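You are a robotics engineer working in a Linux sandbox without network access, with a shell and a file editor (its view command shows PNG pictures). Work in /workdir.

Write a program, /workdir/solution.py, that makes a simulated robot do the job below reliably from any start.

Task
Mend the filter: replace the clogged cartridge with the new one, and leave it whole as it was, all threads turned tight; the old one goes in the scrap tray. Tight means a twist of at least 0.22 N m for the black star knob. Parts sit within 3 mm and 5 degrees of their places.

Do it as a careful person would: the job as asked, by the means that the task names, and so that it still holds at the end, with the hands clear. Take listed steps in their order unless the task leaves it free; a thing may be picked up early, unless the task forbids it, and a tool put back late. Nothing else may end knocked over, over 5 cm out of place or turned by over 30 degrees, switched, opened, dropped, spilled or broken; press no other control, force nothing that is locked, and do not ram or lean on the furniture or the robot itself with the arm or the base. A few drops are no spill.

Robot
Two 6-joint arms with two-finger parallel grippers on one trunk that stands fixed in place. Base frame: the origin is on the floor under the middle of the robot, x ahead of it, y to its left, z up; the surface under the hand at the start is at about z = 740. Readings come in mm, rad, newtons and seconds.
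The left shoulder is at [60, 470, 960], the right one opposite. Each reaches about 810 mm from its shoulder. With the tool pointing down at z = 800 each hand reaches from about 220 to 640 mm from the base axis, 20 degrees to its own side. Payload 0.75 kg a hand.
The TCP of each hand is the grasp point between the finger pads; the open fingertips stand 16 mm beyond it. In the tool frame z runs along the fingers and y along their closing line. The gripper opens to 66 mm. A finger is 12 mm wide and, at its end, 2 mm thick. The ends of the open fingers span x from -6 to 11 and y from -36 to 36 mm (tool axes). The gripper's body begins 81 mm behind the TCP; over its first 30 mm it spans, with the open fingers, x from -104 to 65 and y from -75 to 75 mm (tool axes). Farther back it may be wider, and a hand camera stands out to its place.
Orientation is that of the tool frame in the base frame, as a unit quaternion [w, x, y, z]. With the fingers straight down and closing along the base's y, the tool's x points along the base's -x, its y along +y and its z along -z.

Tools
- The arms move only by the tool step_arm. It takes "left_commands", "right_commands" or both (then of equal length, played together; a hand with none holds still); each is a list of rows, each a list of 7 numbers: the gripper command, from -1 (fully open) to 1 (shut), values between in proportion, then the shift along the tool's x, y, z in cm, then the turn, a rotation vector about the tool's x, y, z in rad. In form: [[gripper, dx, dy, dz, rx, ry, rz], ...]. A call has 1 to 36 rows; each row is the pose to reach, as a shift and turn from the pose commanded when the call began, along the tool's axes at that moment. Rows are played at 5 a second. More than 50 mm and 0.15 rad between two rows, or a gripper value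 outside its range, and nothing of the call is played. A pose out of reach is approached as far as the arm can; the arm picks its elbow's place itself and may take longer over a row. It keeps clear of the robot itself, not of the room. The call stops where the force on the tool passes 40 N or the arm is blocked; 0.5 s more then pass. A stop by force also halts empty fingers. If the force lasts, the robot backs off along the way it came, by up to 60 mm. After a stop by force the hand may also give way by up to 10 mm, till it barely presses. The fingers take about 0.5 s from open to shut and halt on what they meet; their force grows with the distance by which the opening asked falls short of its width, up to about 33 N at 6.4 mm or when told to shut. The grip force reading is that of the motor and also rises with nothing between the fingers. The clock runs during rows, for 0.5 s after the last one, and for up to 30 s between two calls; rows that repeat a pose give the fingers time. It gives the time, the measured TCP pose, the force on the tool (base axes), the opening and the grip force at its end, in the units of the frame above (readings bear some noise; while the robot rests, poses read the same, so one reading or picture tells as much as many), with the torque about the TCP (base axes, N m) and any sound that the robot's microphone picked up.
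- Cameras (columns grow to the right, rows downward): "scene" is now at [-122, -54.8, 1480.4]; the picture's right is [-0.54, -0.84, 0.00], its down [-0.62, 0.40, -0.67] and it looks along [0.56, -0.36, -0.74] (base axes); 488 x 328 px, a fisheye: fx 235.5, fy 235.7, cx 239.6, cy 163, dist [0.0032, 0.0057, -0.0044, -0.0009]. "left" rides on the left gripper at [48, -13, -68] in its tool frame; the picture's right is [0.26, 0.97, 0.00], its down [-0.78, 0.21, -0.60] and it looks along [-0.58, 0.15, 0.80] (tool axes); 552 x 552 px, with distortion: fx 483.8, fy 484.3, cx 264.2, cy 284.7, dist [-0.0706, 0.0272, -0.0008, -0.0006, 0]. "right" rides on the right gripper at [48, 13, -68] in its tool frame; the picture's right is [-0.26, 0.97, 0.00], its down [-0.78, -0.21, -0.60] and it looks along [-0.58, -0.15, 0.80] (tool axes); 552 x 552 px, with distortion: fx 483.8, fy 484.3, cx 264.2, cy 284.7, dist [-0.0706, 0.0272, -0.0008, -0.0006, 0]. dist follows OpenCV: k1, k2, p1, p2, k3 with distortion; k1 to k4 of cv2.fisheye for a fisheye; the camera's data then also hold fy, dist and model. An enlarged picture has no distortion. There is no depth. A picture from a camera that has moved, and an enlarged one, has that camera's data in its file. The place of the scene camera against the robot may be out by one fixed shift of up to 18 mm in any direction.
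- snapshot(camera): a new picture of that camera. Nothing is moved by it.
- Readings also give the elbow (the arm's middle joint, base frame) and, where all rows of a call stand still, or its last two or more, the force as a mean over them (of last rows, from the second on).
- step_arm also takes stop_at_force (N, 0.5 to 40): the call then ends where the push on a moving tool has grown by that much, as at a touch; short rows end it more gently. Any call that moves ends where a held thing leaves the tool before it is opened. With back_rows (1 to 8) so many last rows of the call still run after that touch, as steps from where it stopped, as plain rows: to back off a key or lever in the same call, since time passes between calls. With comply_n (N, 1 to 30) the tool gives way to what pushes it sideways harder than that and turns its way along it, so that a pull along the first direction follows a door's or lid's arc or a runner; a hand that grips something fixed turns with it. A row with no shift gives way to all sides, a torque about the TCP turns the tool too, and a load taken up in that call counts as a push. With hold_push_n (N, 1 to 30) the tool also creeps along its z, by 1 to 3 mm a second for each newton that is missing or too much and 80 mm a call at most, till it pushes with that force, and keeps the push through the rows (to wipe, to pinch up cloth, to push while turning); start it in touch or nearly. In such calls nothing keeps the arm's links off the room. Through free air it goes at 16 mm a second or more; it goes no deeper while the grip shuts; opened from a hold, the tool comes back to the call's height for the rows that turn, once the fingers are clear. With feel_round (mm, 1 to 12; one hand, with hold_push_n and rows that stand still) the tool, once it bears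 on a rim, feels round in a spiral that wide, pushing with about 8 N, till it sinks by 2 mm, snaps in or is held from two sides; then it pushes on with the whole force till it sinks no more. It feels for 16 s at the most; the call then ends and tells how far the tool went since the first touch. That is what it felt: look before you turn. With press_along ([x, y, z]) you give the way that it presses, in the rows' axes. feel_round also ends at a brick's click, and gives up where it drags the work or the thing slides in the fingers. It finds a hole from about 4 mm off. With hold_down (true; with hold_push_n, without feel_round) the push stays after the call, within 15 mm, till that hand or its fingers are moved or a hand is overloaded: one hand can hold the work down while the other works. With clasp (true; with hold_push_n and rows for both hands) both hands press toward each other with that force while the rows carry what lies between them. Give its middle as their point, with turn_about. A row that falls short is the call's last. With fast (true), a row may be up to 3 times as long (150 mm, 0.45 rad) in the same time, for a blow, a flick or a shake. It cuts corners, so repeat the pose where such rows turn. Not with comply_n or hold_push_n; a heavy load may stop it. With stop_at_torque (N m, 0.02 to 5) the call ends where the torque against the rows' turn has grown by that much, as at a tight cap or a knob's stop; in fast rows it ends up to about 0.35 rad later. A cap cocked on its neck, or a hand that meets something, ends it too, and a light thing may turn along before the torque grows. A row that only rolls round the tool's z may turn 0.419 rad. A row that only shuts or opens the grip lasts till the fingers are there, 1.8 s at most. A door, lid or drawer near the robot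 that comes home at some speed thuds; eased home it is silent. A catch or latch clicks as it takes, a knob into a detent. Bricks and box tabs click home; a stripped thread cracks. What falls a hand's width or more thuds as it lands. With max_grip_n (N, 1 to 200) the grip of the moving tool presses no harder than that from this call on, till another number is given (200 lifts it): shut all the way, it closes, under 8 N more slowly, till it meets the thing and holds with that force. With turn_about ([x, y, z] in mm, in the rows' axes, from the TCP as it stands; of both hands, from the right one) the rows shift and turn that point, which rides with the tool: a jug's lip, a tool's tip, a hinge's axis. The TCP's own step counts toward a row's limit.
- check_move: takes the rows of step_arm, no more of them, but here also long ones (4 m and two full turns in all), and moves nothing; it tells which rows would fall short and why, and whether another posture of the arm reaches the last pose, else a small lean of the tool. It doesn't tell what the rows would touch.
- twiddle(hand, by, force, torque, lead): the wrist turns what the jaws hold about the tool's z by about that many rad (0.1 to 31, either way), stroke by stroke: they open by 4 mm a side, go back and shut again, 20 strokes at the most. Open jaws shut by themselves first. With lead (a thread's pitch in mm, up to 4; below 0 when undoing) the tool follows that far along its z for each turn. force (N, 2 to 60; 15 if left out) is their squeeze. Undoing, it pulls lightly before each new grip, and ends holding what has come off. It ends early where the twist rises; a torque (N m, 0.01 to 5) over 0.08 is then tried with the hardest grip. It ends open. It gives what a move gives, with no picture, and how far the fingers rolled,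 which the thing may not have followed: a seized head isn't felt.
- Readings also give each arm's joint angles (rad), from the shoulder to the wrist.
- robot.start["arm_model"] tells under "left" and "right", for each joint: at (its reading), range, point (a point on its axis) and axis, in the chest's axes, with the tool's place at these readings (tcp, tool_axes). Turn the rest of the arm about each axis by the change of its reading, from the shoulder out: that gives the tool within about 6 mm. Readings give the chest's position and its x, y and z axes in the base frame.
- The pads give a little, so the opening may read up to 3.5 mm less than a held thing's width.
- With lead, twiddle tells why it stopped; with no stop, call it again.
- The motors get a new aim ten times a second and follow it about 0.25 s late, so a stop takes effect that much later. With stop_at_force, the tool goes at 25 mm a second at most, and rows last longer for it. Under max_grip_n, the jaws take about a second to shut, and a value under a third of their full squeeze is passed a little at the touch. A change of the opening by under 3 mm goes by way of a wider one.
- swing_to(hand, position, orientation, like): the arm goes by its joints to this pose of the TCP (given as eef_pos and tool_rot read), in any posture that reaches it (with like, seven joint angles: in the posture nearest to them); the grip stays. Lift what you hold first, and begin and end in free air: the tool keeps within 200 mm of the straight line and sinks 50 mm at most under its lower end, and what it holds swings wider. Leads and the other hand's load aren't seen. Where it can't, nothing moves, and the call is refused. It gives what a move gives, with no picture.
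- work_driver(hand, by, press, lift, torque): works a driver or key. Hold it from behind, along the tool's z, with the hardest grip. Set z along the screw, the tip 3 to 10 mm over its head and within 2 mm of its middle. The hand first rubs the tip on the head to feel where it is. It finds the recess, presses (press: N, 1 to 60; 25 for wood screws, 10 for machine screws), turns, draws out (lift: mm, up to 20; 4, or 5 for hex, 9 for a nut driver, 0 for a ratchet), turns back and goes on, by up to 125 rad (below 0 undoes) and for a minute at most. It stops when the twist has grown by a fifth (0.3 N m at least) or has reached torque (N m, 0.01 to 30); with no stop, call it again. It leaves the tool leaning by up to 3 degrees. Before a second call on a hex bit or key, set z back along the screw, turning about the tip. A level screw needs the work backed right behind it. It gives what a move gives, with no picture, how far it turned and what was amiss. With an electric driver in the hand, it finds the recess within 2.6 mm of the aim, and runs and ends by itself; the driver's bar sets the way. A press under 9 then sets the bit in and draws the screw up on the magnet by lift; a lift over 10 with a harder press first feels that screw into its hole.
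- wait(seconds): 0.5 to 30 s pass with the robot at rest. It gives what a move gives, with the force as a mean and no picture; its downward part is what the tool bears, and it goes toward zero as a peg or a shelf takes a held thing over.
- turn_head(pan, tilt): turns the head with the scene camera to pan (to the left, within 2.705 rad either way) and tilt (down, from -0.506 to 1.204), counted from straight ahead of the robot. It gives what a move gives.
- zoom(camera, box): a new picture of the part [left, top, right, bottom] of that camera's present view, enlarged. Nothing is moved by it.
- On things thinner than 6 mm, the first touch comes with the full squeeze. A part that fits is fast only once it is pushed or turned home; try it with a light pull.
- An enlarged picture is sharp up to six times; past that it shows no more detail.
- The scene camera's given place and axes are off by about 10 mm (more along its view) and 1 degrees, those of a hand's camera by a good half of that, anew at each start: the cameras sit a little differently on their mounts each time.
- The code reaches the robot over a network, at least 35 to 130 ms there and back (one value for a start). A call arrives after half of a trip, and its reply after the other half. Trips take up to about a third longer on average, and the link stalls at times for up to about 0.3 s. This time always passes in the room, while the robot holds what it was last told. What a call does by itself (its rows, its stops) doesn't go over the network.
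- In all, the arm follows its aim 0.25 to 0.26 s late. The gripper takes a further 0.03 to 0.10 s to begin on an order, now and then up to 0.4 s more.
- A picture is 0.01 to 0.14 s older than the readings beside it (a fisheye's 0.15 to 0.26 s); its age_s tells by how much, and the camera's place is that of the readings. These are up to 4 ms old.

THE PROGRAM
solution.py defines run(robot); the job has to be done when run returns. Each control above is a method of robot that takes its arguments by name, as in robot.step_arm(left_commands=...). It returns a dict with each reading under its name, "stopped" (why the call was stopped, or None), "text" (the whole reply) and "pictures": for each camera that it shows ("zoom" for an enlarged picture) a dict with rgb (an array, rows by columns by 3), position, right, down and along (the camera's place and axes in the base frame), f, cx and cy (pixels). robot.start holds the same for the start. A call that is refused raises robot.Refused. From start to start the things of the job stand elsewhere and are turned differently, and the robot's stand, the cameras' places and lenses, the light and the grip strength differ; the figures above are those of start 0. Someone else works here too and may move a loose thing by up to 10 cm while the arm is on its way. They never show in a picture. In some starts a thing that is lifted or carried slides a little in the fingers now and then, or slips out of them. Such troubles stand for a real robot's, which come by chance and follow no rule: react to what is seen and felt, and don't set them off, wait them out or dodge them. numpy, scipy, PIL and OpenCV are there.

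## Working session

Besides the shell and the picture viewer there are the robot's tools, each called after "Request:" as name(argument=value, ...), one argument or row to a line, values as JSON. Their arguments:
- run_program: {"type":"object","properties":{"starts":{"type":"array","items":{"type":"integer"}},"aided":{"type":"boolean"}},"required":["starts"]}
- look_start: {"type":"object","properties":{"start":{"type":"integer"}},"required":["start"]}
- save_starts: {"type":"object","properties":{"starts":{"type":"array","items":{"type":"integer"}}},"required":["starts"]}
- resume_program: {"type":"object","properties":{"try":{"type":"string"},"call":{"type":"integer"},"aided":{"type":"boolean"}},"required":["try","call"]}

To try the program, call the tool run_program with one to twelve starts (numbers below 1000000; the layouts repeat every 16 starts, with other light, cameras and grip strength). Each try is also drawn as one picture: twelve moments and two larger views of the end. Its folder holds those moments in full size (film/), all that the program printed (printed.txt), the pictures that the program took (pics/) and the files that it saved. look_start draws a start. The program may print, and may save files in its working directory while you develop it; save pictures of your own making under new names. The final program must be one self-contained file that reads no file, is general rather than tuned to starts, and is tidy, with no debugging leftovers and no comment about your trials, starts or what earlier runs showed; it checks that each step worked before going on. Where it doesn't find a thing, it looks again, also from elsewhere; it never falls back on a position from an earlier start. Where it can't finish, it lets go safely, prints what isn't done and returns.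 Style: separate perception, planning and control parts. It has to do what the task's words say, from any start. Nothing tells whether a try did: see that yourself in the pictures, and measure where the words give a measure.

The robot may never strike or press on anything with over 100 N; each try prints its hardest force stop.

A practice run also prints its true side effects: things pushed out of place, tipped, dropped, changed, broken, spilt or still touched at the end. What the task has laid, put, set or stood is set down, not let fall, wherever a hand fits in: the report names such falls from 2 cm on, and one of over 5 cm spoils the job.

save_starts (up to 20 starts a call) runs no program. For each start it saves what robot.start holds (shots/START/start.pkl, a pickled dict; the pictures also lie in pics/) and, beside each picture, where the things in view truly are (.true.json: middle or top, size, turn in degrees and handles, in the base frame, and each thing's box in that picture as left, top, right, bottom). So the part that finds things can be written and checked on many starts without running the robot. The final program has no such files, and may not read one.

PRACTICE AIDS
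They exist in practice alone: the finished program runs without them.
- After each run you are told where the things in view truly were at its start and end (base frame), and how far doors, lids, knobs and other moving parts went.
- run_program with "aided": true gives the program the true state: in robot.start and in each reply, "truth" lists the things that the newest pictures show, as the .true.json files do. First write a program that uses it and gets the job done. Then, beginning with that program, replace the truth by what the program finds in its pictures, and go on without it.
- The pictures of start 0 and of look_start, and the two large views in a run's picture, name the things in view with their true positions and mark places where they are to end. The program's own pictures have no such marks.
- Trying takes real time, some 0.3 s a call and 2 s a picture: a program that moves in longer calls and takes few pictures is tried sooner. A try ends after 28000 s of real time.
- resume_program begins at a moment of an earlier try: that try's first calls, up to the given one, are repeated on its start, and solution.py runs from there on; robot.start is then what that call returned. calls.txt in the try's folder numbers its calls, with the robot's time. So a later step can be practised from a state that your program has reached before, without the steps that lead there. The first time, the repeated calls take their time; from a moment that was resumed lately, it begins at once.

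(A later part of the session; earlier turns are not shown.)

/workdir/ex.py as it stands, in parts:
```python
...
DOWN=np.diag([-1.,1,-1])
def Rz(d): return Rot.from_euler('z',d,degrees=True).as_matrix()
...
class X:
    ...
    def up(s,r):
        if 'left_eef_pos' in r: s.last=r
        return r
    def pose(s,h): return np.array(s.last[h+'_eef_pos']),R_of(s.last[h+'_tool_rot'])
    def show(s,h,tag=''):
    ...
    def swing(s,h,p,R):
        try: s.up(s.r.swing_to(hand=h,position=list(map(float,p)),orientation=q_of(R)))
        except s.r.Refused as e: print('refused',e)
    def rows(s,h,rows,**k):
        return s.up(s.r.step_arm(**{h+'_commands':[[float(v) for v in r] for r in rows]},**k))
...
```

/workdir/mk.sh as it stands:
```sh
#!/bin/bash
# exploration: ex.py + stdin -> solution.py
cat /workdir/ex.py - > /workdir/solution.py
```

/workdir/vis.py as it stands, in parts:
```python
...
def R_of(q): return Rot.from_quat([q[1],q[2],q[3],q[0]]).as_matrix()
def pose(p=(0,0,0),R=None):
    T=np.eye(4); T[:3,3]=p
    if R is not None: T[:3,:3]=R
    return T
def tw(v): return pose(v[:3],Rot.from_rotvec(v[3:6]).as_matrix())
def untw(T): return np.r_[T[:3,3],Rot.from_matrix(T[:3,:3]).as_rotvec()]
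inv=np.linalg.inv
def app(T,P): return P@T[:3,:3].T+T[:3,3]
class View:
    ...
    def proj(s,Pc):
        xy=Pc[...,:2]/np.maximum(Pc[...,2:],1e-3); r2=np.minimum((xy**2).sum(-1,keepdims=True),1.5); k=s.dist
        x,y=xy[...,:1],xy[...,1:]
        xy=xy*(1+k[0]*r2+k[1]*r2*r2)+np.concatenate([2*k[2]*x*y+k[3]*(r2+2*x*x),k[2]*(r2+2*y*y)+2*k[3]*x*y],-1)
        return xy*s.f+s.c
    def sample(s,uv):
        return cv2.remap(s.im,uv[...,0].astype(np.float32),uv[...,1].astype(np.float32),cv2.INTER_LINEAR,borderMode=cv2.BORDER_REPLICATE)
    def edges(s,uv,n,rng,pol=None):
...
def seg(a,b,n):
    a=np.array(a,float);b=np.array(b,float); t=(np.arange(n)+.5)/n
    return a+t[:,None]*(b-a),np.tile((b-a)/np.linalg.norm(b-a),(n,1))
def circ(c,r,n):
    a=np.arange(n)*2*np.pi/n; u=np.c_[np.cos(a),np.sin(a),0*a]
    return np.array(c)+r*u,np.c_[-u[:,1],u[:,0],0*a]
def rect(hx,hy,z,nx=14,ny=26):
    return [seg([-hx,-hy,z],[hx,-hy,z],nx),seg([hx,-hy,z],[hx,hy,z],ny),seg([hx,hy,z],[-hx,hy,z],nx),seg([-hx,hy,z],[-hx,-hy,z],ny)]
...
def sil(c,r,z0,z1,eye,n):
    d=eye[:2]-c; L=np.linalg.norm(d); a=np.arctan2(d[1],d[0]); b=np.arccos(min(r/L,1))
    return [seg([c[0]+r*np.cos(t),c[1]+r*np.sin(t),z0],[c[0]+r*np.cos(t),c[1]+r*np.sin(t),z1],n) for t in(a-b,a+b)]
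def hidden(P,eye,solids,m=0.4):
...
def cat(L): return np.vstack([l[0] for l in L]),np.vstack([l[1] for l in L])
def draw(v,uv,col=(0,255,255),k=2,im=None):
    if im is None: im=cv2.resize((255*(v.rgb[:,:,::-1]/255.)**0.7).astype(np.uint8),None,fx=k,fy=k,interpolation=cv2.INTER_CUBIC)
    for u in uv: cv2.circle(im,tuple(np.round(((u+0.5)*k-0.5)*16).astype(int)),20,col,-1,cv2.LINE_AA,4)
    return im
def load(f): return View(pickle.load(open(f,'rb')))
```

```bash
cd /workdir; cat > fit3.py <<'EOF'
from vis import *
import glob
def nominal(v,h):
    r=v.p['read']; return inv(pose(r[h+'_eef_pos'],R_of(r[h+'_tool_rot'])))@v.T
sets=[]
for d in sorted(glob.glob('runs/005_start*')):
    for h in('left','right'):
        vs=[load(f) for f in sorted(glob.glob(f'{d}/f_{h}_*.pkl'))]
        for v in vs: v.wd=v.p['read'][h+'_width']
        sets.append((h,vs))
NOM={}
for h in('left','right'):
    a=[nominal(v,h) for hh,vs in sets if hh==h for v in vs]
    NOM[h]=pose(np.mean([t[:3,3] for t in a],0),Rot.from_matrix([t[:3,:3] for t in a]).mean().as_matrix())
    print(h,NOM[h][:3,3],np.std([t[:3,3] for t in a],0),np.round(Rot.from_matrix(NOM[h][:3,:3]).as_rotvec(),5).tolist())
pickle.dump(NOM,open('tmp/nom.pkl','wb'))
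def outline(g,w):
    L=[];pol=[]
    for s in(-1,1):
        m=lambda p:[p[0],s*(w/2+p[1]),p[2]]
        A,B,C,D,E=[m(p) for p in([g[0],g[1],-10],[g[2],g[3],16],[g[2],g[4],16],[g[5],g[6],16],[g[7],g[8],-30])]
        for a,b,n in((A,B,20),(C,D,8),(D,E,25)):
            P,Dd=seg(a,b,n); L.append((P,Dd*s))
    return cat(L)
def frame(v,T,P,D):
    uv=v.proj(app(inv(T),P)); t=v.proj(app(inv(T),P+0.1*D))-uv; t/=np.linalg.norm(t,axis=1)[:,None]
    return uv,np.c_[t[:,1],-t[:,0]]
if __name__=='__main__':
    # rough shape from picks in one camera
    v=load('runs/004_start0/f_left_43.pkl'); k=552/480
    picks={43:[[(0,167),(126,145),(133,147),(128,190),(5,470)],[(480,282),(349,200),(343,199),(325,237),(360,480)]],20:[[(0,213),(186,159),(193,161),(184,202),(95,480)],[(480,310),(297,187),(290,186),(275,226),(293,480)]]}
    def res(x):
        g=x[:9];T=NOM['left']@tw(x[9:]);r=[x[9:12]/3,x[12:]/0.01,[g[2]+g[5],g[4],g[6],g[8]]]
        for w,pp in picks.items():
            for s,q in zip((-1,1),pp):
                q=np.array(q)*k; m=lambda p:[p[0],s*(w/2+p[1]),p[2]]
                u=v.proj(app(inv(T),np.array([m(p) for p in([g[0],g[1],-10],[g[2],g[3],16],[g[2],g[4],16],[g[5],g[6],16],[g[7],g[8],-30])])))
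                cr=lambda a,b,c:((b-a)[0]*(c-a)[1]-(b-a)[1]*(c-a)[0])/np.linalg.norm(b-a)
                r+=[(u[1:4]-q[1:4]).ravel(),[cr(u[1],u[0],q[0]),cr(u[3],u[4],q[4])]]
        return np.concatenate(r)
    o=least_squares(res,np.r_[12,12,6,1.5,0,-6,0,-14,0,np.zeros(6)]); print(o.x,np.abs(o.fun).max())
    g=o.x[:9]; X=[]
    grid=np.stack(np.meshgrid(np.arange(-12,12.1,1),np.arange(-12,12.1,1),np.arange(-12,12.1,3)),-1).reshape(-1,3)
    for h,vs in sets:
        sc=0
        for v in vs[1:]:
            P,D=outline(g,v.wd); uv,n=frame(v,NOM[h],P,D); U=v.proj(app(inv(NOM[h]),P)[None]-grid[:,None])
            d=(v.sample(U+4*n)-v.sample(U-4*n)).mean(2); sc=sc+np.clip(d,-.15,.15).mean(1)
        if not X: sg=np.sign(sc[np.abs(sc).argmax()]); print('sign',sg)
        X.append(np.r_[grid[(sg*sc).argmax()],0,0,0])
    x=np.r_[g,np.ravel(X)]
    for rng in(12,6,3,2):
        M=[]
        for i,(h,vs) in enumerate(sets):
            T=NOM[h]@tw(x[9+6*i:15+6*i])
            for v in vs:
                P,D=outline(x[:9],v.wd); uv,n=frame(v,T,P,D); off,s=v.edges(uv,n,rng,np.full(len(uv),sg))
                ok=(s>0.02)&(uv>4).all(1)&(uv<548).all(1)
                if v.wd<20: ok&=~((np.abs(P[:,2]-16)<.01)|(P[:,0]<0))|(P[:,1]*(1 if h=='left' else -1)>0)
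                M.append((i,h,v,ok,uv+off[:,None]*n,n))
        def res(x):
            r=[x[9:].reshape(-1,6).ravel()/np.tile([3,3,3,.01,.01,.01],len(sets))*0.3,(x[:9]-g)/30]
            O={}
            for i,h,v,ok,e,n in M:
                if v.wd not in O: O[v.wd]=outline(x[:9],v.wd)[0]
                r.append(((v.proj(app(inv(NOM[h]@tw(x[9+6*i:15+6*i])),O[v.wd]))-e)*n).sum(1)[ok])
            return np.concatenate(r)
        o=least_squares(res,x,loss='soft_l1',f_scale=0.5,max_nfev=12,x_scale=np.r_[np.ones(9),np.tile([1,1,1,.01,.01,.01],len(sets))]); x=o.x
        print(rng,x[:9],np.median(np.abs(o.fun)),np.percentile(np.abs(o.fun),95))
    X=x[9:].reshape(-1,6); print(np.c_[X[:,:3],np.degrees(X[:,3:])]); print(X[:,:3].std(0),np.degrees(X[:,3:]).std(0))
    pickle.dump((x[:9],X),open('tmp/fing.pkl','wb'))
    for j in(0,1,2,5):
        i,h,v,ok,e,n=M[j]; cv2.imwrite(f'tmp/o{j}.png',draw(v,v.proj(app(inv(NOM[h]@tw(X[i])),outline(x[:9],v.wd)[0]))[ok]))
EOF
time python3 fit3.py
```

```text
left [ 47.48 -12.57 -68.54] [0.33 0.49 0.21] [-0.54397, -0.41916, 1.2643]
right [ 47.41  12.46 -68.01] [0.3  0.33 0.12] [-0.44883, -0.58271, 1.75925]
[ 10.74  12.25   5.06   1.47   0.09  -4.7    0.04 -18.6    3.89  -0.69  -0.21  11.19   0.    -0.    -0.01] 3.8850250174052583
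sign -1.0
12 [ 10.66  13.15   5.5    1.67   0.12  -4.32   0.   -20.44   4.42] 0.1864840375398566 0.6722992229628384
6 [ 11.17  13.44   6.18   1.86  -0.03  -3.6   -0.09 -20.58   4.6 ] 0.14094222419883895 0.42349079114826116
3 [ 14.19  13.45   9.25   1.86  -0.03  -0.54  -0.09 -17.62   4.61] 0.13212567812581258 0.41720835572337445
2 [ 14.19  13.45   9.25   1.86  -0.03  -0.54  -0.09 -17.62   4.61] 0.13436866138863607 0.4197282230154955
[[ -0.2   -3.03   9.51   0.44   0.13  -0.11]
 [ -1.32  -8.14   2.78   0.47  -0.48   0.63]
 [ -0.46  -1.37   0.5    0.56   0.12   0.12]
 [  2.33   3.45  19.11   0.47  -0.65   0.43]
 [  2.51   0.28  -1.2    0.2   -0.14  -0.07]
 [ -0.44  -2.04   7.23   0.06   0.17   0.43]
 [ -0.64   2.11   5.23   0.22   0.23  -0.06]
 [ -2.32   0.67  -1.59   0.26   0.25   0.09]
 [ -0.93  -2.27  -8.64   1.12   0.94   0.29]
 [  4.57   2.47   7.85   0.55   0.04   0.09]
 [  0.66  -0.76  -5.55   0.75   0.38  -0.16]
 [  5.44  -8.17   4.23   0.77  -0.46  -0.13]
 [  1.84  -2.84 -11.38   0.85  -0.01  -0.13]
 [ -1.06   1.25 -10.24   0.3   -0.4   -0.41]
 [ -0.83   4.74   2.87   0.77   0.47  -0.28]
 [ -1.05   1.28   4.33   0.44   0.27   0.24]
 [  2.11   1.39  -4.88   0.    -0.06  -0.22]
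 [ -0.26   1.82   5.71   0.13  -0.19   0.3 ]
 [  3.71   2.64  -1.27   0.69   0.04  -0.02]
 [ -1.39  -4.3   -3.58   0.12  -0.47  -0.4 ]]
[2.13 3.43 7.22] [0.29 0.38 0.28]
real	0m20.710s
user	0m26.423s
sys	0m0.312s
```

```bash
cd /workdir; cat > fit4.py <<'EOF'
from vis import *
from fit3 import sets,NOM,outline,frame,nominal
import glob,time
g,XM=pickle.load(open('tmp/fing.pkl','rb'))
G=dict(bx=54.6,by=84.9,bz=7.2,fx=39.2,fy=73,f0=59.8,f1=69.8,px=35.3,py=70.3,p1=78,dr=31.5,hr=11.8,ht=10,sr=5.3,sz=8.1,sx=46.1,sy=76.2,kr=9.2,kh=4.1,kz=101.2,br=37.1)
def model(g,eye):
    g=type('G',(),g); o=np.zeros(2)
    L=dict(bt=cat(rect(g.bx,g.by,g.bz)),bb=cat(rect(g.bx,g.by,0)),ft=cat(rect(g.fx,g.fy,g.f1)),fb=cat(rect(g.fx,g.fy,g.f0)),pt=cat(rect(g.px,g.py,g.p1)),
      dome=cat(sil(o,g.dr,80,126,eye,10)),db=circ([0,0,g.p1],g.dr,30),hs=cat(sil(o,g.hr,140,153,eye,5)),ht=circ([0,0,156],g.ht,20),
      scr=cat([circ([a*g.sx,b*g.sy,g.sz],g.sr,8) for a in(-1,1) for b in(-1,1)]),
      kb=cat([circ([0,b*58,g.kz],g.kr,16) for b in(-1,1)]),kh=cat([circ([0,b*58,g.kz],g.kh,8) for b in(-1,1)]),bowl=cat(sil(o,g.br,8,58,eye,8)))
    S=[('box',[-g.bx,-g.by,0],[g.bx,g.by,g.bz]),('box',[-g.fx,-g.fy,g.f0],[g.fx,g.fy,g.f1]),('box',[-g.px,-g.py,g.f1],[g.px,g.py,g.p1]),('cyl',o,g.dr,78,133),('cyl',o,g.hr,130,156),('cyl',o,g.br,0,60),
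       ('cyl',[0,58],20,88,101),('cyl',[0,-58],20,88,101),('box',[-14,-78,28],[14,78,54])]
    return L,S
def fmask(v,M,w):
    m=np.zeros((v.h,v.w),np.uint8)
    for s in(-1,1):
        P=np.array([[19,w/2+25,-35],[9.3,w/2+1.9,16],[9.3,w/2,16],[-.5,w/2,16],[-21,w/2+5.5,-40],[-21,w/2+40,-40],[19,w/2+50,-35]])*[1,s,1]
        Q=np.vstack([seg(P[i],P[(i+1)%7],8)[0] for i in range(7)]+[P]); C=app(inv(M),Q); C=C[C[:,2]>5]
        cv2.fillConvexPoly(m,cv2.convexHull((C[:,:2]/C[:,2:]*v.f+v.c).astype(np.int32)),1)
    return cv2.dilate(m,np.ones((11,11),np.uint8))>0
def chamfer(v,sig):
    gx=cv2.Sobel(v.im,cv2.CV_32F,1,0)/8; gy=cv2.Sobel(v.im,cv2.CV_32F,0,1)/8
    i=(gx*gx+gy*gy).argmax(2)[...,None]; gx=np.take_along_axis(gx,i,2)[...,0]; gy=np.take_along_axis(gy,i,2)[...,0]
    e=cv2.Canny((gx*4000).astype(np.int16),(gy*4000).astype(np.int16),35,60,L2gradient=True)>0
    a=np.arctan2(gy,gx); out=[]
    for b in range(12):
        m=e&(np.abs(np.cos(a-b*np.pi/12))>np.cos(0.24)); d=cv2.distanceTransform((~m).astype(np.uint8),cv2.DIST_L2,3)
        s=np.exp(-0.5*(d/sig)**2); out.append(s-0.6*cv2.blur(s,(41,41)))
    return np.array(out)
def visible(v,T,G=G):
    L,S=model(G,T[:3,3]); P,D=cat(list(L.values())); uv,n=frame(v,T,P,D); q=np.clip(uv,0,551).astype(int)
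    ok=~hidden(P,T[:3,3],S)&(uv>4).all(1)&(uv<v.w-4).all(1)&~v.mask[q[:,1],q[:,0]]
    return P,D,uv,n,ok
def refine(v,T,rngs):
    for rng in rngs:
        P,D,uv,n,ok=visible(v,T); P,uv,n=P[ok],uv[ok],n[ok]; off,s=v.edges(uv,n,rng); good=s>0.012
        Pc=app(inv(T),P); J=np.array([((v.proj(app(inv(tw(d)),Pc))-uv)*n).sum(1)/d.sum() for d in np.diag([.01]*3+[1e-4]*3)]).T
        x=np.zeros(6)
        for c in(rng/2,rng/4,0.6,0.6):
            w=good/(1+((off-J@x)/max(c,0.6))**2); H=J.T@(w[:,None]*J); x=np.linalg.solve(H+np.diag([.01]*3+[100]*3),J.T@(w*off))
        T=T@tw(x)
    return T,np.mean(good&(np.abs(off-J@x)<0.8)),len(P),H
def locate(v,T):
    C=chamfer(v,3); P,D,uv,n,ok=visible(v,T); uv,n=uv[ok],n[ok]; best=[]
    sh=np.stack(np.meshgrid(np.arange(-75,76,3),np.arange(-75,76,3)),-1).reshape(-1,2)
    C=np.pad(C,((0,0),(150,150),(150,150)))
    for r in np.radians([-6,-4,-2,0,2,4,6]):
        for k in(.96,1,1.04):
            A=np.array([[np.cos(r),-np.sin(r)],[np.sin(r),np.cos(r)]]); u=k*(uv-v.c)@A.T+v.c; b=np.round((np.arctan2(n[:,1],n[:,0])+r)*12/np.pi).astype(int)%12
            U=np.round(u).astype(int)[None]+sh[:,None]+150; s=C[b[None],U[...,1],U[...,0]].mean(1); i=s.argmax(); best.append((s[i],r,k,sh[i]))
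    best.sort(key=lambda t:-t[0]); out=[]
    Z=np.median(app(inv(T),P[ok])[:,2])
    for s,r,k,d in best[:3]:
        out.append(refine(v,T@tw([0,0,Z*(1-1/k),d[1]/v.f[1],-d[0]/v.f[0],-r]),(10,8,5,3,2)))
    return max(out,key=lambda o:o[1])
if __name__=='__main__':
    R=[]; i=0
    for d in sorted(glob.glob('runs/005_start*')):
        F,am=pickle.load(open(d+'/F.pkl','rb')); F=F+[0,0,740]
        for h in('left','right'):
            M=NOM[h]@tw(XM[i]); s=''
            for f in sorted(glob.glob(f'{d}/v_{h}_*.pkl')):
                v=load(f); v.mask=fmask(v,M,66); r=v.p['read']; Tr=pose(r[h+'_eef_pos'],R_of(r[h+'_tool_rot']))
                T,q,n,H=locate(v,inv(pose(F))@Tr@M); s+=' %.2f'%q
                R.append(dict(d=d,h=h,i=i,f=f,T=pose(F)@T,Tr=Tr,Tc=v.T,q=np.array(r[h+'_joint angles']),ok=q,n=n,H=H,M=M,am=am[h],read=r))
            print(d,h,s); i+=1
    pickle.dump(R,open('tmp/views.pkl','wb'))
EOF
time python3 fit4.py
```

```text
left [ 47.48 -12.57 -68.54] [0.33 0.49 0.21] [-0.54397, -0.41916, 1.2643]
right [ 47.41  12.46 -68.01] [0.3  0.33 0.12] [-0.44883, -0.58271, 1.75925]
runs/005_start0 left  0.93 0.91 0.92 0.90 0.80 0.79 0.87 0.89 0.88 0.89 0.83 0.89 0.80 0.79
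runs/005_start0 right  0.89 0.87 0.85 0.84 0.73 0.78 0.84 0.83 0.72 0.72 0.83 0.78 0.81 0.79
runs/005_start1 left  0.90 0.89 0.87 0.89 0.77 0.78 0.87 0.88 0.82 0.80 0.83 0.86 0.83 0.81
runs/005_start1 right  0.91 0.88 0.82 0.83 0.80 0.78 0.77 0.85 0.67 0.69 0.83 0.76 0.70 0.84
runs/005_start11 left  0.90 0.91 0.92 0.92 0.75 0.78 0.83 0.86 0.78 0.79 0.84 0.76 0.87 0.88
runs/005_start11 right  0.92 0.92 0.91 0.91 0.73 0.74 0.84 0.71 0.71 0.73 0.86 0.89 0.83 0.83
runs/005_start12 left  0.88 0.89 0.91 0.92 0.80 0.76 0.80 0.66 0.78 0.80 0.80 0.90 0.81 0.81
runs/005_start12 right  0.81 0.79 0.84 0.79 0.86 0.79 0.84 0.75 0.79 0.80 0.88 0.87 0.78 0.82
runs/005_start13 left  0.87 0.80 0.93 0.90 0.78 0.82 0.87 0.90 0.79 0.78 0.89 0.89 0.85 0.87
runs/005_start13 right  0.89 0.89 0.88 0.86 0.80 0.77 0.88 0.52 0.87 0.88 0.86 0.91 0.85 0.83
runs/005_start2 left  0.89 0.88 0.86 0.84 0.77 0.74 0.80 0.85 0.77 0.81 0.78 0.82 0.88 0.85
runs/005_start2 right  0.89 0.89 0.91 0.92 0.77 0.79 0.88 0.89 0.75 0.76 0.84 0.86 0.86 0.84
runs/005_start26 left  0.82 0.87 0.87 0.92 0.75 0.77 0.85 0.83 0.79 0.79 0.85 0.83 0.83 0.77
runs/005_start26 right  0.80 0.86 0.84 0.83 0.75 0.74 0.82 0.84 0.73 0.76 0.84 0.85 0.77 0.75
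runs/005_start30 left  0.86 0.86 0.89 0.89 0.73 0.75 0.80 0.81 0.74 0.74 0.76 0.74 0.78 0.77
runs/005_start30 right  0.92 0.91 0.88 0.90 0.76 0.75 0.85 0.85 0.78 0.77 0.85 0.84 0.79 0.84
runs/005_start4 left  0.83 0.81 0.81 0.82 0.79 0.79 0.79 0.79 0.82 0.81 0.81 0.84 0.84 0.81
runs/005_start4 right  0.89 0.91 0.87 0.78 0.75 0.73 0.87 0.76 0.72 0.72 0.84 0.84 0.86 0.85
runs/005_start9 left  0.88 0.90 0.89 0.91 0.77 0.75 0.80 0.87 0.77 0.72 0.83 0.79 0.88 0.88
runs/005_start9 right  0.90 0.90 0.87 0.87 0.72 0.74 0.86 0.87 0.70 0.75 0.87 0.88 0.78 0.78
real	1m27.555s
user	1m25.651s
sys	0m2.251s
```

```bash
cd /workdir; cat > kin.py <<'EOF'
from vis import *
IDX=[0,1,3,4,5,6]
class Kin:
    def __init__(s,am):
        s.at=np.array(am['at'])[IDX]; s.pt=np.array(am['point'])[IDX]+[0,0,960]; s.ax=np.array(am['axis'])[IDX]; s.ax/=np.linalg.norm(s.ax,axis=1)[:,None]
        s.T0=pose(np.array(am['tcp'])+[0,0,960],Rot.from_matrix(np.array(am['tool_axes']).T).as_matrix())
    def fk(s,q,full=False):
        T=np.eye(4); A=[];P=[]; Rs=Rot.from_rotvec(s.ax*(q-s.at)[:,None]).as_matrix()
        for i in range(6):
            A.append(T[:3,:3]@s.ax[i]); P.append(app(T,s.pt[i])); T=T@pose(s.pt[i]-Rs[i]@s.pt[i],Rs[i])
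        T=T@s.T0
        if not full: return T
        A=np.array(A);P=np.array(P)
        return T,np.vstack([np.cross(A,T[:3,3]-P).T,A.T]),A,P
def err(A,B): return np.r_[A[:3,3]-B[:3,3],Rot.from_matrix(A[:3,:3]@B[:3,:3].T).as_rotvec()]
EOF
cat > an1.py <<'EOF'
from kin import *
R=pickle.load(open('tmp/views.pkl','rb'))
D=np.r_[1,1,1,57.3,57.3,57.3]
e=[err(Kin(r['am']).fk(r['q'][IDX]),r['Tr'])*D for r in R]; print('fk-read',np.mean(e,0),np.std(e,0))
for i in (0,1,4):
  print(i)
  for r in R:
    if r['i']!=i: continue
    K=Kin(r['am']); T,J,*_=K.fk(r['q'][IDX],True); e=err(r['T']@inv(r['M']),r['Tr'])
    print(r['q'][IDX],e*D,np.linalg.solve(J,e)*57.3,untw(inv(r['Tr'])@r['Tc'])[:3])
EOF
python3 an1.py
```

```text
fk-read [ 0.01  0.02  0.01 -0.   -0.    0.  ] [0.32 0.26 0.35 0.07 0.06 0.06]
0
[1.22 0.76 0.8  0.01 1.52 1.4 ] [-1.21 -4.58 -0.75 -0.75 -1.79 -3.34] [ 0.72 -0.2   0.55 -1.27 -1.65 -2.65] [ 46.77 -12.85 -68.37]
[1.24 0.76 0.81 0.01 1.52 1.41] [-1.56 -4.53 -0.8  -0.8  -1.85 -3.35] [ 0.78 -0.28  0.7  -1.35 -1.76 -2.58] [ 47.2  -12.87 -68.59]
[ 1.17  1.03  0.24 -0.04  1.93  0.78] [-0.71 -5.42 -0.93 -0.91 -1.37 -3.18] [ 0.65 -3.16  6.5  -1.04 -4.82 -2.66] [ 46.79 -12.18 -68.45]
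[ 1.2   0.95  0.48 -0.04  1.81  0.81] [-1.25 -5.22 -1.25 -1.01 -1.3  -3.39] [ 0.71 -0.74  1.61 -1.1  -2.4  -2.75] [ 47.   -12.41 -68.23]
[ 1.09  0.7   0.92 -0.05  1.44  0.04] [-1.18 -4.93 -0.26 -0.74 -1.63 -3.47] [ 0.67 -0.47  0.99 -0.91 -2.08 -2.66] [ 47.12 -11.97 -68.55]
[ 1.09  0.7   0.91 -0.05  1.45  0.04] [-1.37 -4.75 -0.19 -0.81 -1.61 -3.54] [ 0.64 -0.59  1.21 -0.83 -2.22 -2.76] [ 47.13 -11.97 -68.63]
[ 0.98  0.84  0.59  0.05  1.71 -0.59] [-1.51 -4.94 -0.49 -0.98 -1.62 -3.08] [ 0.69 -1.08  2.1  -0.83 -2.61 -2.64] [ 47.34 -12.22 -68.5 ]
[ 0.98  0.84  0.59  0.05  1.71 -0.59] [-1.25 -5.03 -0.41 -1.01 -1.46 -3.12] [ 0.63 -0.84  1.65 -0.69 -2.32 -2.7 ] [ 47.61 -12.   -68.77]
[ 0.99  1.01  0.29 -0.01  1.91 -1.01] [-0.99 -5.16 -0.64 -0.83 -0.94 -3.25] [ 0.55 -1.43  2.91 -0.51 -2.74 -2.81] [ 47.91 -12.22 -68.52]
[ 0.98  0.95  0.49 -0.02  1.81 -1.02] [-1.08 -4.8  -0.72 -0.9  -0.86 -3.31] [ 0.55 -0.7   1.4  -0.5  -1.98 -2.81] [ 47.96 -12.07 -68.72]
[ 0.99  0.75  0.86  0.02  1.45 -0.58] [-1.47 -4.87 -0.04 -0.65 -1.67 -3.34] [ 0.68 -0.46  0.91 -0.82 -1.85 -2.67] [ 47.57 -12.25 -68.85]
[ 0.99  0.75  0.8   0.02  1.47 -0.58] [-1.33 -4.55  0.2  -0.76 -1.73 -3.28] [ 0.61 -0.7   1.35 -0.7  -2.17 -2.76] [ 47.62 -11.69 -68.56]
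[1.08 0.89 0.59 0.09 1.71 0.39] [-0.82 -4.86 -1.47 -1.37 -1.65 -3.1 ] [ 0.64 -1.01  2.09 -0.98 -2.83 -2.82] [ 47.05 -12.2  -68.28]
[1.07 0.87 0.69 0.09 1.67 0.38] [-0.75 -4.48 -1.81 -1.44 -1.5  -3.26] [ 0.6  -0.91  1.91 -0.88 -2.73 -2.94] [ 47.06 -12.02 -68.3 ]
1
[ 1.05  0.39  1.42 -0.03  1.32  1.23] [ 1.65 -2.92  2.7  -0.17  0.66 -1.23] [-0.56 -0.12 -0.36  0.5   0.97  0.52] [ 47.33  12.56 -67.74]
[ 1.05  0.41  1.38 -0.03  1.34  1.23] [ 1.79 -3.12  2.72 -0.14  0.71 -1.18] [-0.61 -0.13 -0.34  0.57  0.96  0.42] [ 47.2   12.34 -67.87]
[ 1.02  0.26  1.68 -0.01  1.18  0.58] [ 1.81 -2.22  2.58  0.17  0.86 -1.34] [-0.75 -0.15 -0.32  0.88  0.77  0.27] [ 47.07  12.15 -68.17]
[ 1.02  0.26  1.68 -0.01  1.18  0.59] [ 1.79 -2.23  2.33  0.12  0.79 -1.45] [-0.71 -0.14 -0.28  0.78  0.73  0.46] [ 46.95  12.35 -67.66]
[ 0.91  0.31  1.49 -0.04  1.39 -0.13] [ 0.65 -2.03  1.62  0.44  0.73 -1.41] [-0.65 -0.2  -0.03  0.9   0.35  0.55] [ 47.04  12.26 -68.15]
[ 0.9   0.34  1.45 -0.04  1.4  -0.14] [ 0.49 -2.31  1.78  0.44  0.59 -1.26] [-0.58 -0.33  0.14  0.78  0.23  0.5 ] [ 47.15  12.11 -68.15]
[ 0.75  0.25  1.71  0.03  1.11 -0.83] [ 0.11 -1.32  2.05  0.31  1.14 -1.35] [-0.59  0.06 -0.53  1.04  1.08  0.39] [ 47.51  12.19 -68.15]
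[ 0.75  0.25  1.7   0.03  1.12 -0.83] [ 0.22 -1.36  1.87  0.3   1.15 -1.34] [-0.6   0.09 -0.54  1.03  1.07  0.39] [ 47.76  12.22 -68.04]
[ 0.8   0.41  1.42 -0.03  1.22 -1.37] [ 0.43 -1.96  1.3   0.41  1.74 -1.31] [-0.81  0.35 -0.9   1.59  1.48  0.04] [ 47.84  12.   -68.  ]
[ 0.8   0.42  1.39 -0.04  1.24 -1.37] [ 0.68 -1.88  1.37  0.43  1.63 -1.18] [-0.8   0.33 -0.88  1.53  1.38 -0.05] [ 48.08  12.28 -67.92]
[ 0.72  0.27  1.65  0.07  1.22 -0.89] [ 0.07 -1.19  2.29  0.3   1.18 -1.33] [-0.61  0.1  -0.57  1.04  1.12  0.44] [ 47.86  12.16 -68.02]
[ 0.71  0.27  1.65  0.07  1.24 -0.89] [ 0.64 -0.73  1.73  0.09  1.28 -1.34] [-0.57  0.41 -0.91  0.93  1.37  0.55] [ 47.7   11.72 -67.93]
[ 0.98  0.2   1.77 -0.08  1.09  0.32] [ 1.55 -2.35  1.68  0.36  0.89 -1.42] [-0.8  -0.15 -0.2   1.02  0.56  0.19] [ 47.39  12.2  -67.89]
[ 0.99  0.19  1.77 -0.08  1.1   0.32] [ 1.58 -2.46  2.02  0.35  0.87 -1.4 ] [-0.8  -0.2  -0.2   1.    0.6   0.18] [ 47.17  12.16 -68.19]
4
[ 1.21  0.53  1.22 -0.03  1.42  1.39] [ 3.42  5.01  0.72  1.64  0.24 -2.19] [-0.41  0.4  -0.79 -0.4   1.94 -2.59] [ 47.46 -11.94 -68.12]
[ 1.21  0.57  1.14 -0.03  1.45  1.39] [ 3.44  4.97  0.76  1.66  0.29 -2.28] [-0.42  0.47 -0.92 -0.36  2.05 -2.7 ] [ 47.52 -12.04 -68.32]
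[ 1.21  0.39  1.47 -0.08  1.31  0.79] [ 3.83  4.61  0.81  1.54  0.57 -2.04] [-0.63  0.37 -0.72 -0.04  1.77 -2.81] [ 47.54 -12.13 -68.19]
[ 1.2   0.39  1.47 -0.08  1.31  0.79] [ 3.51  4.67  0.94  1.48  0.45 -2.04] [-0.55  0.28 -0.59 -0.14  1.64 -2.69] [ 47.7  -11.84 -68.17]
[ 1.02  0.29  1.63  0.09  1.21 -0.06] [ 2.32  3.73  0.47  0.79  0.74 -2.33] [-0.65  0.39 -0.68  0.22  1.59 -2.93] [ 47.9  -11.29 -68.35]
[ 1.01  0.29  1.64  0.09  1.2  -0.07] [ 1.94  3.54  0.5   1.01  0.6  -2.24] [-0.48  0.45 -0.79 -0.05  1.74 -2.56] [ 47.87 -12.35 -68.37]
[ 0.92  0.24  1.64  0.03  1.18 -0.65] [ 1.4   3.54  0.42  1.18  0.9  -2.16] [-0.53  0.56 -0.98  0.21  1.97 -2.72] [ 48.01 -12.3  -68.35]
[ 0.93  0.24  1.65  0.03  1.17 -0.65] [ 1.31  3.62  0.64  1.2   0.91 -2.12] [-0.54  0.53 -0.98  0.22  2.02 -2.68] [ 48.09 -12.36 -68.54]
[ 0.9   0.47  1.32 -0.04  1.35 -1.27] [ 1.89  3.38  0.55  1.26  1.68 -2.21] [-0.65  1.06 -1.86  0.57  2.72 -3.09] [ 47.81 -12.59 -68.29]
[ 0.9   0.47  1.33 -0.04  1.35 -1.28] [ 1.85  3.56  0.5   1.21  1.76 -2.3 ] [-0.68  1.02 -1.77  0.61  2.67 -3.23] [ 48.03 -12.57 -68.3 ]
[ 0.97  0.4   1.41  0.04  1.33 -0.62] [ 1.83  3.01 -0.02  1.16  1.17 -2.19] [-0.52  0.87 -1.37  0.28  2.22 -2.7 ] [ 47.96 -12.41 -68.01]
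[ 0.98  0.38  1.42  0.04  1.34 -0.61] [ 1.32  3.73  0.97  1.15  1.07 -2.05] [-0.5   0.6  -1.13  0.23  2.17 -2.53] [ 48.07 -12.64 -68.69]
[ 1.18  0.22  1.68 -0.07  1.2   0.5 ] [ 3.59  4.6   0.41  1.44  0.56 -2.08] [-0.75  0.33 -0.6   0.14  1.63 -2.98] [ 47.8  -12.03 -68.49]
[ 1.2   0.22  1.67 -0.07  1.22  0.52] [ 3.67  4.44  0.87  1.41  0.49 -2.1 ] [-0.71  0.28 -0.62  0.08  1.64 -2.95] [ 47.64 -11.9  -68.93]
```

```bash
cd /workdir; cat > an2.py <<'EOF'
from kin import *
R=[r for r in pickle.load(open('tmp/views.pkl','rb')) if r['ok']>0.7]
D=np.r_[1,1,1,57.3,57.3,57.3]
W=np.r_[[1/.3]*3,[57.3/.15]*3]
for r in R: r['K']=Kin(r['am']); r['qq']=r['q'][IDX]; r['T0'],r['J'],r['A'],r['P']=r['K'].fk(r['qq'],True)
def pred(r,x,mode):
    T=r['Tr']; e=np.zeros(6)
    if 'J' in mode: e+=r['J']@x[:6]
    if 'W' in mode: e+=x[12:18]
    return pose(T[:3,3]+e[:3],Rot.from_rotvec(e[3:]).as_matrix()@T[:3,:3])@tw(x[6:12]*('M' in mode))
for mode in('J','W','JM','WM','JWM'):
    E=[];X=[]
    for i in range(20):
        rr=[r for r in R if r['i']==i]
        f=lambda x:np.concatenate([err(r['T']@inv(r['M']),pred(r,x,mode))*W for r in rr]+[x/np.r_[[.05]*6,[3]*3,[.03]*3,[10]*3,[.05]*3]])
        o=least_squares(f,np.zeros(18),x_scale=np.r_[[.01]*6,[1]*3,[.01]*3,[1]*3,[.01]*3]); E.append(o.fun[:-18].reshape(-1,6)/W*D); X.append(o.x)
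    print(mode,np.vstack(E).std(0))
    if mode in('JM','WM'):
        X=np.array(X); print(np.c_[X[:,:6]*57.3 if mode=='JM' else X[:,12:]*D,X[:,6:12]*D])
EOF
python3 an2.py
```

```text
J [0.8  1.06 1.3  0.3  0.36 0.09]
W [0.84 0.8  1.45 0.36 0.37 0.22]
JM [0.57 0.56 1.3  0.23 0.21 0.08]
[[ 0.63 -0.36  0.63 -0.92 -1.5  -1.99 -0.47 -0.47  0.87  0.07 -0.37  0.77]
 [-0.58  0.01 -0.47  0.79  1.16  0.6  -0.87 -0.35  0.16 -0.18 -0.37 -0.09]
 [ 2.53  0.67 -0.45 -4.99 -1.75 -0.51 -0.76 -1.63 -0.5  -0.06 -0.36  0.95]
 [-0.48  0.1  -0.17  0.88  0.77 -5.53 -0.68 -0.29  0.27 -0.16 -0.33 -2.37]
 [-0.45  0.58 -0.85 -0.03  2.   -1.92 -0.83  0.75 -0.9   0.18 -0.33  0.7 ]
 [-1.4  -0.27 -0.02  3.41  1.17  0.91 -0.4  -0.64  0.08 -0.19 -0.36 -0.48]
 [ 1.36 -0.63  0.91 -0.95 -3.05  3.05  0.42 -1.57  1.96  0.13 -0.49 -0.78]
 [-1.15  0.17 -0.12  2.05  1.23 -1.88 -1.02 -0.74 -2.5  -0.18 -0.36  0.23]
 [-1.31  0.27 -0.34  2.48  1.77  0.61 -1.03  1.31 -3.39  0.2  -0.43 -1.71]
 [-0.46 -3.23  2.91  3.25 -2.58  0.59  0.19  0.56 12.64 -0.12 -0.55 -1.45]
 [ 0.28  0.58 -0.69 -1.8   1.13  1.96 -1.03  0.25 -2.02  0.13 -0.38  0.47]
 [-0.17 -0.17 -0.49  0.19  0.74 -0.9  -0.51 -0.03  0.45 -0.32 -0.33 -0.39]
 [-1.02 -0.51  0.03  2.73  0.54 -1.3  -0.44  0.11  1.32  0.14 -0.52  1.62]
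 [ 0.71 -0.89  0.99 -0.2  -2.43  0.65 -0.31  1.09  0.95 -0.09 -0.43 -0.38]
 [-1.43  1.17 -1.26  0.81  3.86 -3.74 -1.41  1.93 -2.23  0.16 -0.39 -0.67]
 [ 0.59 -0.85  1.4   0.78 -3.37  0.81 -0.05  1.28 -0.12 -0.13 -0.49 -0.33]
 [ 0.53  0.5  -1.23 -2.15  0.93 -0.01 -1.42 -0.76  0.11 -0.01 -0.22 -0.02]
 [-0.48 -1.45  1.13  2.48 -1.71  5.27  0.23  1.25  4.47 -0.12 -0.52 -2.87]
 [-0.2  -1.83  1.14  2.57 -2.07  0.2  -0.31 -1.03  7.7  -0.18 -0.21  1.56]
 [ 0.59 -0.35  0.44 -0.67 -1.34  0.68 -0.59  0.7  -0.94 -0.16 -0.34  0.09]]
WM [0.59 0.59 1.46 0.24 0.23 0.22]
[[ -1.25  -4.8   -2.73  -0.74  -1.5   -0.06  -0.2    0.06  -2.05   0.19  -0.19   3.24]
 [  0.53  -2.8    6.15  -0.12   1.16   0.42  -1.09   0.02   4.18   0.    -0.49   1.75]
 [  3.11  -8.43  -5.15   1.39  -5.45  -5.05   0.74  -0.86  -2.5    0.83  -0.06   0.54]
 [  0.42  -2.82   0.32  -0.31   1.19   0.41  -1.15   0.05   0.58  -0.05  -0.47  -6.96]
 [  2.02   4.79   4.31   1.8    0.94   0.01  -1.31   0.03   3.71   0.18  -0.7    2.18]
 [ -1.54  -3.97   3.22   0.9    3.71  -2.71  -1.13  -0.36   0.48   0.35  -0.48  -0.21]
 [ -3.77 -11.2   -2.78  -1.94  -2.7    0.13   1.15   0.25  -1.2    0.28  -0.04  -2.17]
 [  1.4   -5.56   2.92  -0.03   2.67  -1.23  -1.46  -0.03   1.12   0.1   -0.58  -1.66]
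 [ -0.43   5.93   7.68  -0.67   3.26   1.45  -1.43   0.35   4.75  -0.21  -0.67  -2.46]
 [ -4.7    6.3   10.21   4.6    0.72  -2.29   0.44  -0.54   6.26   0.07  -0.09  -3.15]
 [  3.15   2.67   2.12   2.01  -1.    -2.17  -1.13  -0.07   1.2    0.36  -0.59  -2.95]
 [  0.7   -0.7    4.03   0.03   0.3    0.67  -0.6    0.11   0.58  -0.19  -0.37  -0.41]
 [ -0.99   1.93   5.5   -1.5    2.56   1.66  -0.73  -0.18   2.51  -0.22  -0.49   3.34]
 [ -2.28   7.41   1.01   2.11  -1.65  -1.7    0.36   0.15  -0.44  -0.14  -0.11  -2.27]
 [  4.95  11.76   3.8    3.45   2.72   0.51  -2.48   0.     4.37   0.1   -1.1    1.92]
 [ -4.76   9.83  -4.2    3.23  -0.74   0.43   0.74  -0.    -4.45   0.01  -0.04   0.51]
 [  1.82   1.09   5.69   1.57  -1.68   0.19  -1.4   -0.88   4.5    0.23  -0.27   0.52]
 [ -2.08   5.08   2.85   3.71  -0.16  -1.89   0.57   0.2    0.29   0.17   0.07   1.36]
 [ -4.95  -8.44   0.81  -3.89   0.74   2.34   0.58   0.25  -2.45  -0.42   0.11   3.23]
 [ -0.53   4.17  -0.08   0.68  -1.43   0.27  -0.04   0.2   -1.55  -0.28  -0.15   0.32]]
JWM [0.42 0.47 1.22 0.22 0.2  0.11]
```

```bash
cd /workdir; cat > an3.py <<'EOF'
from kin import *
import sys
R=[r for r in pickle.load(open('tmp/views.pkl','rb')) if r['ok']>0.7]
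D=np.r_[1,1,1,57.3,57.3,57.3]
W=np.r_[[1/.3]*3,[57.3/.15]*3]
for r in R: r['K']=Kin(r['am']); r['qq']=r['q'][IDX]; r['T0'],r['J'],r['A'],r['P']=r['K'].fk(r['qq'],True)
def pred(r,x):
    T=r['Tr']; e=r['J']@x[:6]
    return pose(T[:3,3]+e[:3],Rot.from_rotvec(e[3:]).as_matrix()@T[:3,:3])@tw(x[6:12])
for i in map(int,sys.argv[1:]):
    rr=[r for r in R if r['i']==i]
    f=lambda x:np.concatenate([err(r['T']@inv(r['M']),pred(r,x))*W for r in rr]+[x/np.r_[[.05]*6,[1]*3,[.01]*3]])
    o=least_squares(f,np.zeros(12),x_scale=np.r_[[.01]*6,[1]*3,[.01]*3],loss='soft_l1'); E=o.fun[:-12].reshape(-1,6)/W*D
    print(i,o.x[:6]*57.3,o.x[6:]*D)
    for r,e in zip(rr,E): print(r['qq'],e,'%.2f %d'%(r['ok'],r['n']),err(r['T']@inv(r['M']),r['Tr'])*D)
EOF
python3 an3.py 2 9 18
```

```text
2 [ 2.55  0.64 -0.49 -5.02 -1.65 -1.33] [-0.89 -1.55 -0.09 -0.05 -0.36  0.09]
[ 1.24  0.32  1.53 -0.05  1.26  1.42] [ 0.28  0.07 -0.72  0.05 -0.06 -0.03] 0.90 292 [  1.04 -10.58  -2.03   0.38  -5.45  -5.47]
[ 1.22  0.33  1.52 -0.05  1.26  1.41] [ 0.46  0.1  -0.55  0.14 -0.07  0.01] 0.89 292 [  1.22 -10.58  -1.88   0.54  -5.45  -5.44]
[1.09 0.31 1.64 0.05 1.27 0.63] [ 0.12  0.29 -0.29 -0.07  0.02 -0.04] 0.87 254 [ 2.04 -8.62 -3.82  0.57 -5.12 -5.78]
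[1.08 0.26 1.71 0.05 1.25 0.63] [-0.1   0.17 -0.18 -0.15  0.01  0.01] 0.89 253 [ 2.42 -8.47 -3.58  0.47 -5.09 -5.85]
[ 0.96  0.1   1.83  0.06  1.22 -0.1 ] [-0.62 -0.33 -0.02 -0.08 -0.05  0.09] 0.77 345 [ 2.67 -7.66 -2.79  1.01 -5.01 -5.59]
[ 0.96  0.08  1.86  0.06  1.22 -0.1 ] [-0.87 -0.73  0.1   0.04 -0.11  0.1 ] 0.78 344 [ 2.68 -7.92 -2.56  1.14 -5.07 -5.56]
[ 0.89  0.18  1.7  -0.03  1.3  -0.68] [-0.41 -0.2   0.6   0.13 -0.07  0.  ] 0.87 282 [ 2.89 -7.91 -1.28  1.63 -4.67 -5.54]
[ 0.89  0.19  1.69 -0.03  1.3  -0.67] [-0.46 -0.32  0.57  0.14 -0.06  0.07] 0.88 282 [ 2.73 -8.1  -1.33  1.62 -4.67 -5.47]
[ 0.86  0.41  1.42  0.02  1.36 -1.32] [ 0.76  0.07  0.21 -0.04  0.17 -0.02] 0.82 328 [ 1.58 -7.38 -3.01  1.6  -4.27 -5.26]
[ 0.86  0.41  1.42  0.02  1.36 -1.33] [ 1.11  0.04  0.08  0.02  0.19 -0.03] 0.80 329 [ 1.95 -7.43 -3.14  1.69 -4.24 -5.28]
[ 0.85  0.28  1.67  0.1   1.21 -0.76] [ 0.39 -0.1   0.58  0.16 -0.27  0.06] 0.83 272 [ 1.47 -7.01 -3.34  1.67 -4.9  -5.6 ]
[ 0.85  0.26  1.7   0.1   1.21 -0.77] [ 0.14 -0.09  0.55  0.17 -0.17 -0.01] 0.86 284 [ 1.57 -6.76 -3.28  1.72 -4.78 -5.68]
[1.08 0.19 1.75 0.   1.28 0.39] [-0.45  0.05 -0.3  -0.08  0.05 -0.05] 0.83 296 [ 2.78 -8.86 -2.83  0.55 -4.99 -5.85]
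[1.07 0.19 1.72 0.   1.28 0.38] [-0.17  0.33 -0.44 -0.19  0.1  -0.13] 0.81 295 [ 2.89 -8.71 -2.86  0.49 -4.99 -5.82]
9 [-0.4  -2.57  1.83  3.07 -1.94 -0.64] [ 1.1   0.29 12.83 -0.24 -0.47 -0.18]
[ 1.05  0.92  0.52 -0.11  1.73  1.21] [-1.57 -0.58 -1.27 -0.01  0.25  0.09] 0.89 170 [-6.1   5.33  0.58  3.9   1.11  1.14]
[ 1.04  0.91  0.61 -0.11  1.7   1.2 ] [-1.01  0.32  0.09  0.19  0.19  0.07] 0.89 140 [-5.84  5.85  1.47  4.16  1.06  0.91]
[ 1.02  0.88  0.56 -0.04  1.72  0.59] [ 0.15  0.24 -0.05  0.04  0.09  0.02] 0.88 284 [-5.33  5.84  2.4   4.31  1.    0.94]
[ 1.03  0.89  0.51 -0.04  1.75  0.59] [ 0.01  0.09 -0.18  0.14 -0.03 -0.04] 0.86 288 [-5.37  5.75  2.42  4.39  0.85  0.99]
[ 0.92  0.9   0.51  0.01  1.75 -0.13] [-0.43 -0.21 -0.17 -0.03 -0.08 -0.08] 0.80 348 [-5.41  5.73  3.    4.49  0.66  0.82]
[ 0.91  0.99  0.29  0.01  1.87 -0.13] [ 4.3   5.83 17.72  3.17 -2.47 -0.17] 0.77 326 [ 0.11 12.21 21.35  7.62 -1.85  1.21]
[ 0.87  1.06  0.27 -0.02  1.89 -0.71] [-3.12 -2.18 -1.73  0.01  0.14 -0.21] 0.88 348 [-5.99  3.89  1.33  4.48  0.97  0.92]
[ 0.81  1.03  0.24 -0.04  1.94 -1.2 ] [-1.08  1.73 -2.14 -0.24 -0.02 -0.17] 0.87 299 [-3.01  7.38  0.68  4.05  0.7   1.21]
[ 0.8   0.98  0.42 -0.04  1.84 -1.21] [-3.14 -1.19 -1.51  0.1  -0.27 -0.14] 0.88 278 [-5.84  4.17  0.82  4.49  0.51  0.83]
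[ 0.85  0.76  0.82  0.    1.5  -0.73] [ 0.45  0.1   2.02 -0.02 -0.13  0.13] 0.86 349 [-3.58  6.1   4.79  4.47  0.6   0.54]
[ 0.83  0.74  0.85  0.    1.48 -0.74] [-0.05 -0.48  1.63 -0.08  0.05  0.14] 0.91 347 [-3.91  5.57  4.43  4.4   0.72  0.52]
[0.95 0.75 0.78 0.05 1.52 0.25] [ 1.32 -0.11  0.4   0.05 -0.1   0.09] 0.85 340 [-4.54  6.41  3.93  4.5   0.55  0.51]
[0.92 0.76 0.78 0.05 1.51 0.23] [ 1.15 -0.69  0.22  0.09 -0.18  0.08] 0.83 341 [-4.43  6.12  3.91  4.56  0.36  0.46]
18 [ 0.   -1.14  1.14  2.3  -2.48 -0.93] [-0.   -0.92  1.81  0.1  -0.41  0.2 ]
[1.12 0.81 0.73 0.05 1.59 1.29] [-0.36  2.34 -1.1  -0.18 -0.15  0.01] 0.88 273 [-5.2  -7.06  2.83 -3.49  0.38 -1.07]
[1.13 0.84 0.67 0.05 1.61 1.3 ] [-0.37  2.61 -0.95 -0.07  0.04 -0.02] 0.90 268 [-5.2  -6.9   3.13 -3.37  0.57 -1.15]
[1.14 0.63 1.1  0.   1.52 0.71] [ 0.06 -0.23 -0.01 -0.05  0.06  0.03] 0.89 292 [-5.84 -8.42  1.7  -3.58  0.85 -0.74]
[1.13 0.61 1.13 0.   1.51 0.7 ] [-0.1  -0.06  0.02 -0.17  0.1   0.01] 0.91 290 [-5.98 -8.2   1.62 -3.7   0.87 -0.74]
[ 1.    0.45  1.33  0.04  1.32 -0.06] [ 0.13 -0.35  0.83 -0.05 -0.19  0.05] 0.77 344 [-5.1  -8.39  3.38 -3.76  0.17 -0.52]
[ 0.99  0.44  1.35  0.04  1.31 -0.07] [-0.01 -0.29  0.9   0.04 -0.21  0.11] 0.75 341 [-5.12 -8.37  3.4  -3.67  0.09 -0.43]
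[ 0.96  0.59  1.03  0.01  1.45 -0.61] [ 0.15  0.89 -0.47 -0.06 -0.02 -0.04] 0.80 221 [-4.71 -7.48  2.62 -3.79  0.45 -1.05]
[ 0.95  0.61  0.99  0.01  1.48 -0.62] [-0.46  1.33  0.15  0.05 -0.19  0.08] 0.87 221 [-5.3  -7.1   3.26 -3.68  0.28 -0.99]
[ 0.86  0.83  0.68  0.07  1.65 -1.31] [-0.73  2.8  -1.4  -0.1   0.18 -0.01] 0.77 314 [-4.12 -6.21  2.41 -3.83  0.58 -1.13]
[ 0.85  1.    0.38  0.07  1.78 -1.31] [ 1.92 -0.38 10.08 -1.83 -1.5   0.  ] 0.72 288 [-0.77 -9.99 14.27 -5.54 -1.15 -1.44]
[ 0.91  0.56  1.19 -0.01  1.46 -0.66] [-1.87  2.25 -2.23  0.38  0.27  0.06] 0.83 278 [-6.58 -5.96 -0.53 -3.42  0.71 -0.67]
[ 0.91  0.55  1.18 -0.01  1.46 -0.66] [-0.02 -0.19  0.23  0.3  -0.03  0.  ] 0.79 295 [-4.73 -8.41  2.03 -3.48  0.4  -0.77]
[1.08 0.51 1.28 0.01 1.35 0.38] [ 0.32 -0.16  0.13  0.03  0.03 -0.1 ] 0.88 320 [-5.33 -8.21  2.36 -3.57  0.59 -0.68]
[1.09 0.52 1.23 0.01 1.37 0.38] [ 0.52 -0.17 -0.01 -0.05 -0.02 -0.11] 0.88 318 [-5.14 -8.29  2.55 -3.64  0.53 -0.8 ]
```

```bash
cd /workdir; cat >> ex.py <<'EOF'
def pose(p=(0,0,0),R=None):
    T=np.eye(4); T[:3,3]=p
    if R is not None: T[:3,:3]=R
    return T
inv=np.linalg.inv
def untw(T): return np.r_[T[:3,3],Rot.from_matrix(T[:3,:3]).as_rotvec()]
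def tw(v): return pose(v[:3],Rot.from_rotvec(v[3:6]).as_matrix())
def err(A,B): return np.r_[A[:3,3]-B[:3,3],Rot.from_matrix(A[:3,:3]@B[:3,:3].T).as_rotvec()]
IDX=[0,1,3,4,5,6]
def app(T,P): return P@T[:3,:3].T+T[:3,3]
class Kin:
    def __init__(s,am):
        s.at=np.array(am['at'])[IDX]; s.pt=np.array(am['point'])[IDX]+[0,0,960]; s.ax=np.array(am['axis'])[IDX]; s.ax/=np.linalg.norm(s.ax,axis=1)[:,None]
        s.T0=pose(np.array(am['tcp'])+[0,0,960],Rot.from_matrix(np.array(am['tool_axes']).T).as_matrix())
    def fk(s,q,full=False):
        T=np.eye(4); A=[];P=[]; Rs=Rot.from_rotvec(s.ax*(q-s.at)[:,None]).as_matrix()
        for i in range(6):
            A.append(T[:3,:3]@s.ax[i]); P.append(app(T,s.pt[i])); T=T@pose(s.pt[i]-Rs[i]@s.pt[i],Rs[i])
        T=T@s.T0
        if not full: return T
        A=np.array(A);P=np.array(P)
        return T,np.vstack([np.cross(A,T[:3,3]-P).T,A.T])
    def ik(s,T,q):
        for _ in range(8):
            C,J=s.fk(q,True); q=q+np.linalg.solve(J,err(T,C))
        return q
EOF
./mk.sh <<'EOF'
def run(robot):
    x=X(robot); h='left'; K=Kin(robot.start['arm_model'][h]); LOG=[]
    x.swing('right',[250,-400,1000],DOWN)
    C=pose([315,78,960],Rz(-90)@DOWN); x.swing(h,C[:3,3],C[:3,:3])
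    def rep(tag):
        r=x.last; q=np.array(r[h+'_joint angles'])[IDX]; qc=K.ik(C,q); T=pose(*x.pose(h)); J=K.fk(q,True)[1]
        tau=J.T@np.r_[np.array(r[h+'_ft_force'])/1000,r[h+'_wrist_torque']]
        print('%-10s'%tag,r['clock'],'q',np.round(q*1000).astype(int),'lag',np.round((qc-q)*1000).astype(int),np.round(err(C,T)*[1,1,1,57,57,57],1),'tau',tau)
    def play(Ts,tag):
        nonlocal C
        x.rows(h,[[-1,*(untw(inv(C)@T)*[.1,.1,.1,1,1,1])] for T in Ts]); C=Ts[-1]; rep(tag)
    def wait(t): x.up(robot.wait(seconds=t)); rep('wait')
    rep('swing'); wait(1); wait(3); wait(10)
    qc=K.ik(C,np.array(x.last[h+'_joint angles'])[IDX])
    for d in (10,10,10,10,10,-10,-10,-10,-10,-10,-10,-10):
        qc=qc+d/1000*np.array([1,1,-1,1,1,1]); play([K.fk(qc)],'dq %d'%d)
    wait(3)
    for k in range(2):
        A=np.array([1,1,-1,1,1,1])*0.02
        play([K.fk(qc+A*a*(1-2*k)) for a in(1,1,-.85,-.85,.7,.7,-.55,-.55,.4,.4,-.25,-.25,.1,.1,0,0)],'dither'); wait(2)
    for d in ([0,0,-20],[0,0,-5],[0,0,5],[0,0,20],[10,0,0],[-10,0,0],[0,10,0],[0,-10,0]):
        play([pose(d)@C]*2,str(d))
EOF
```

```text
(no output)
```

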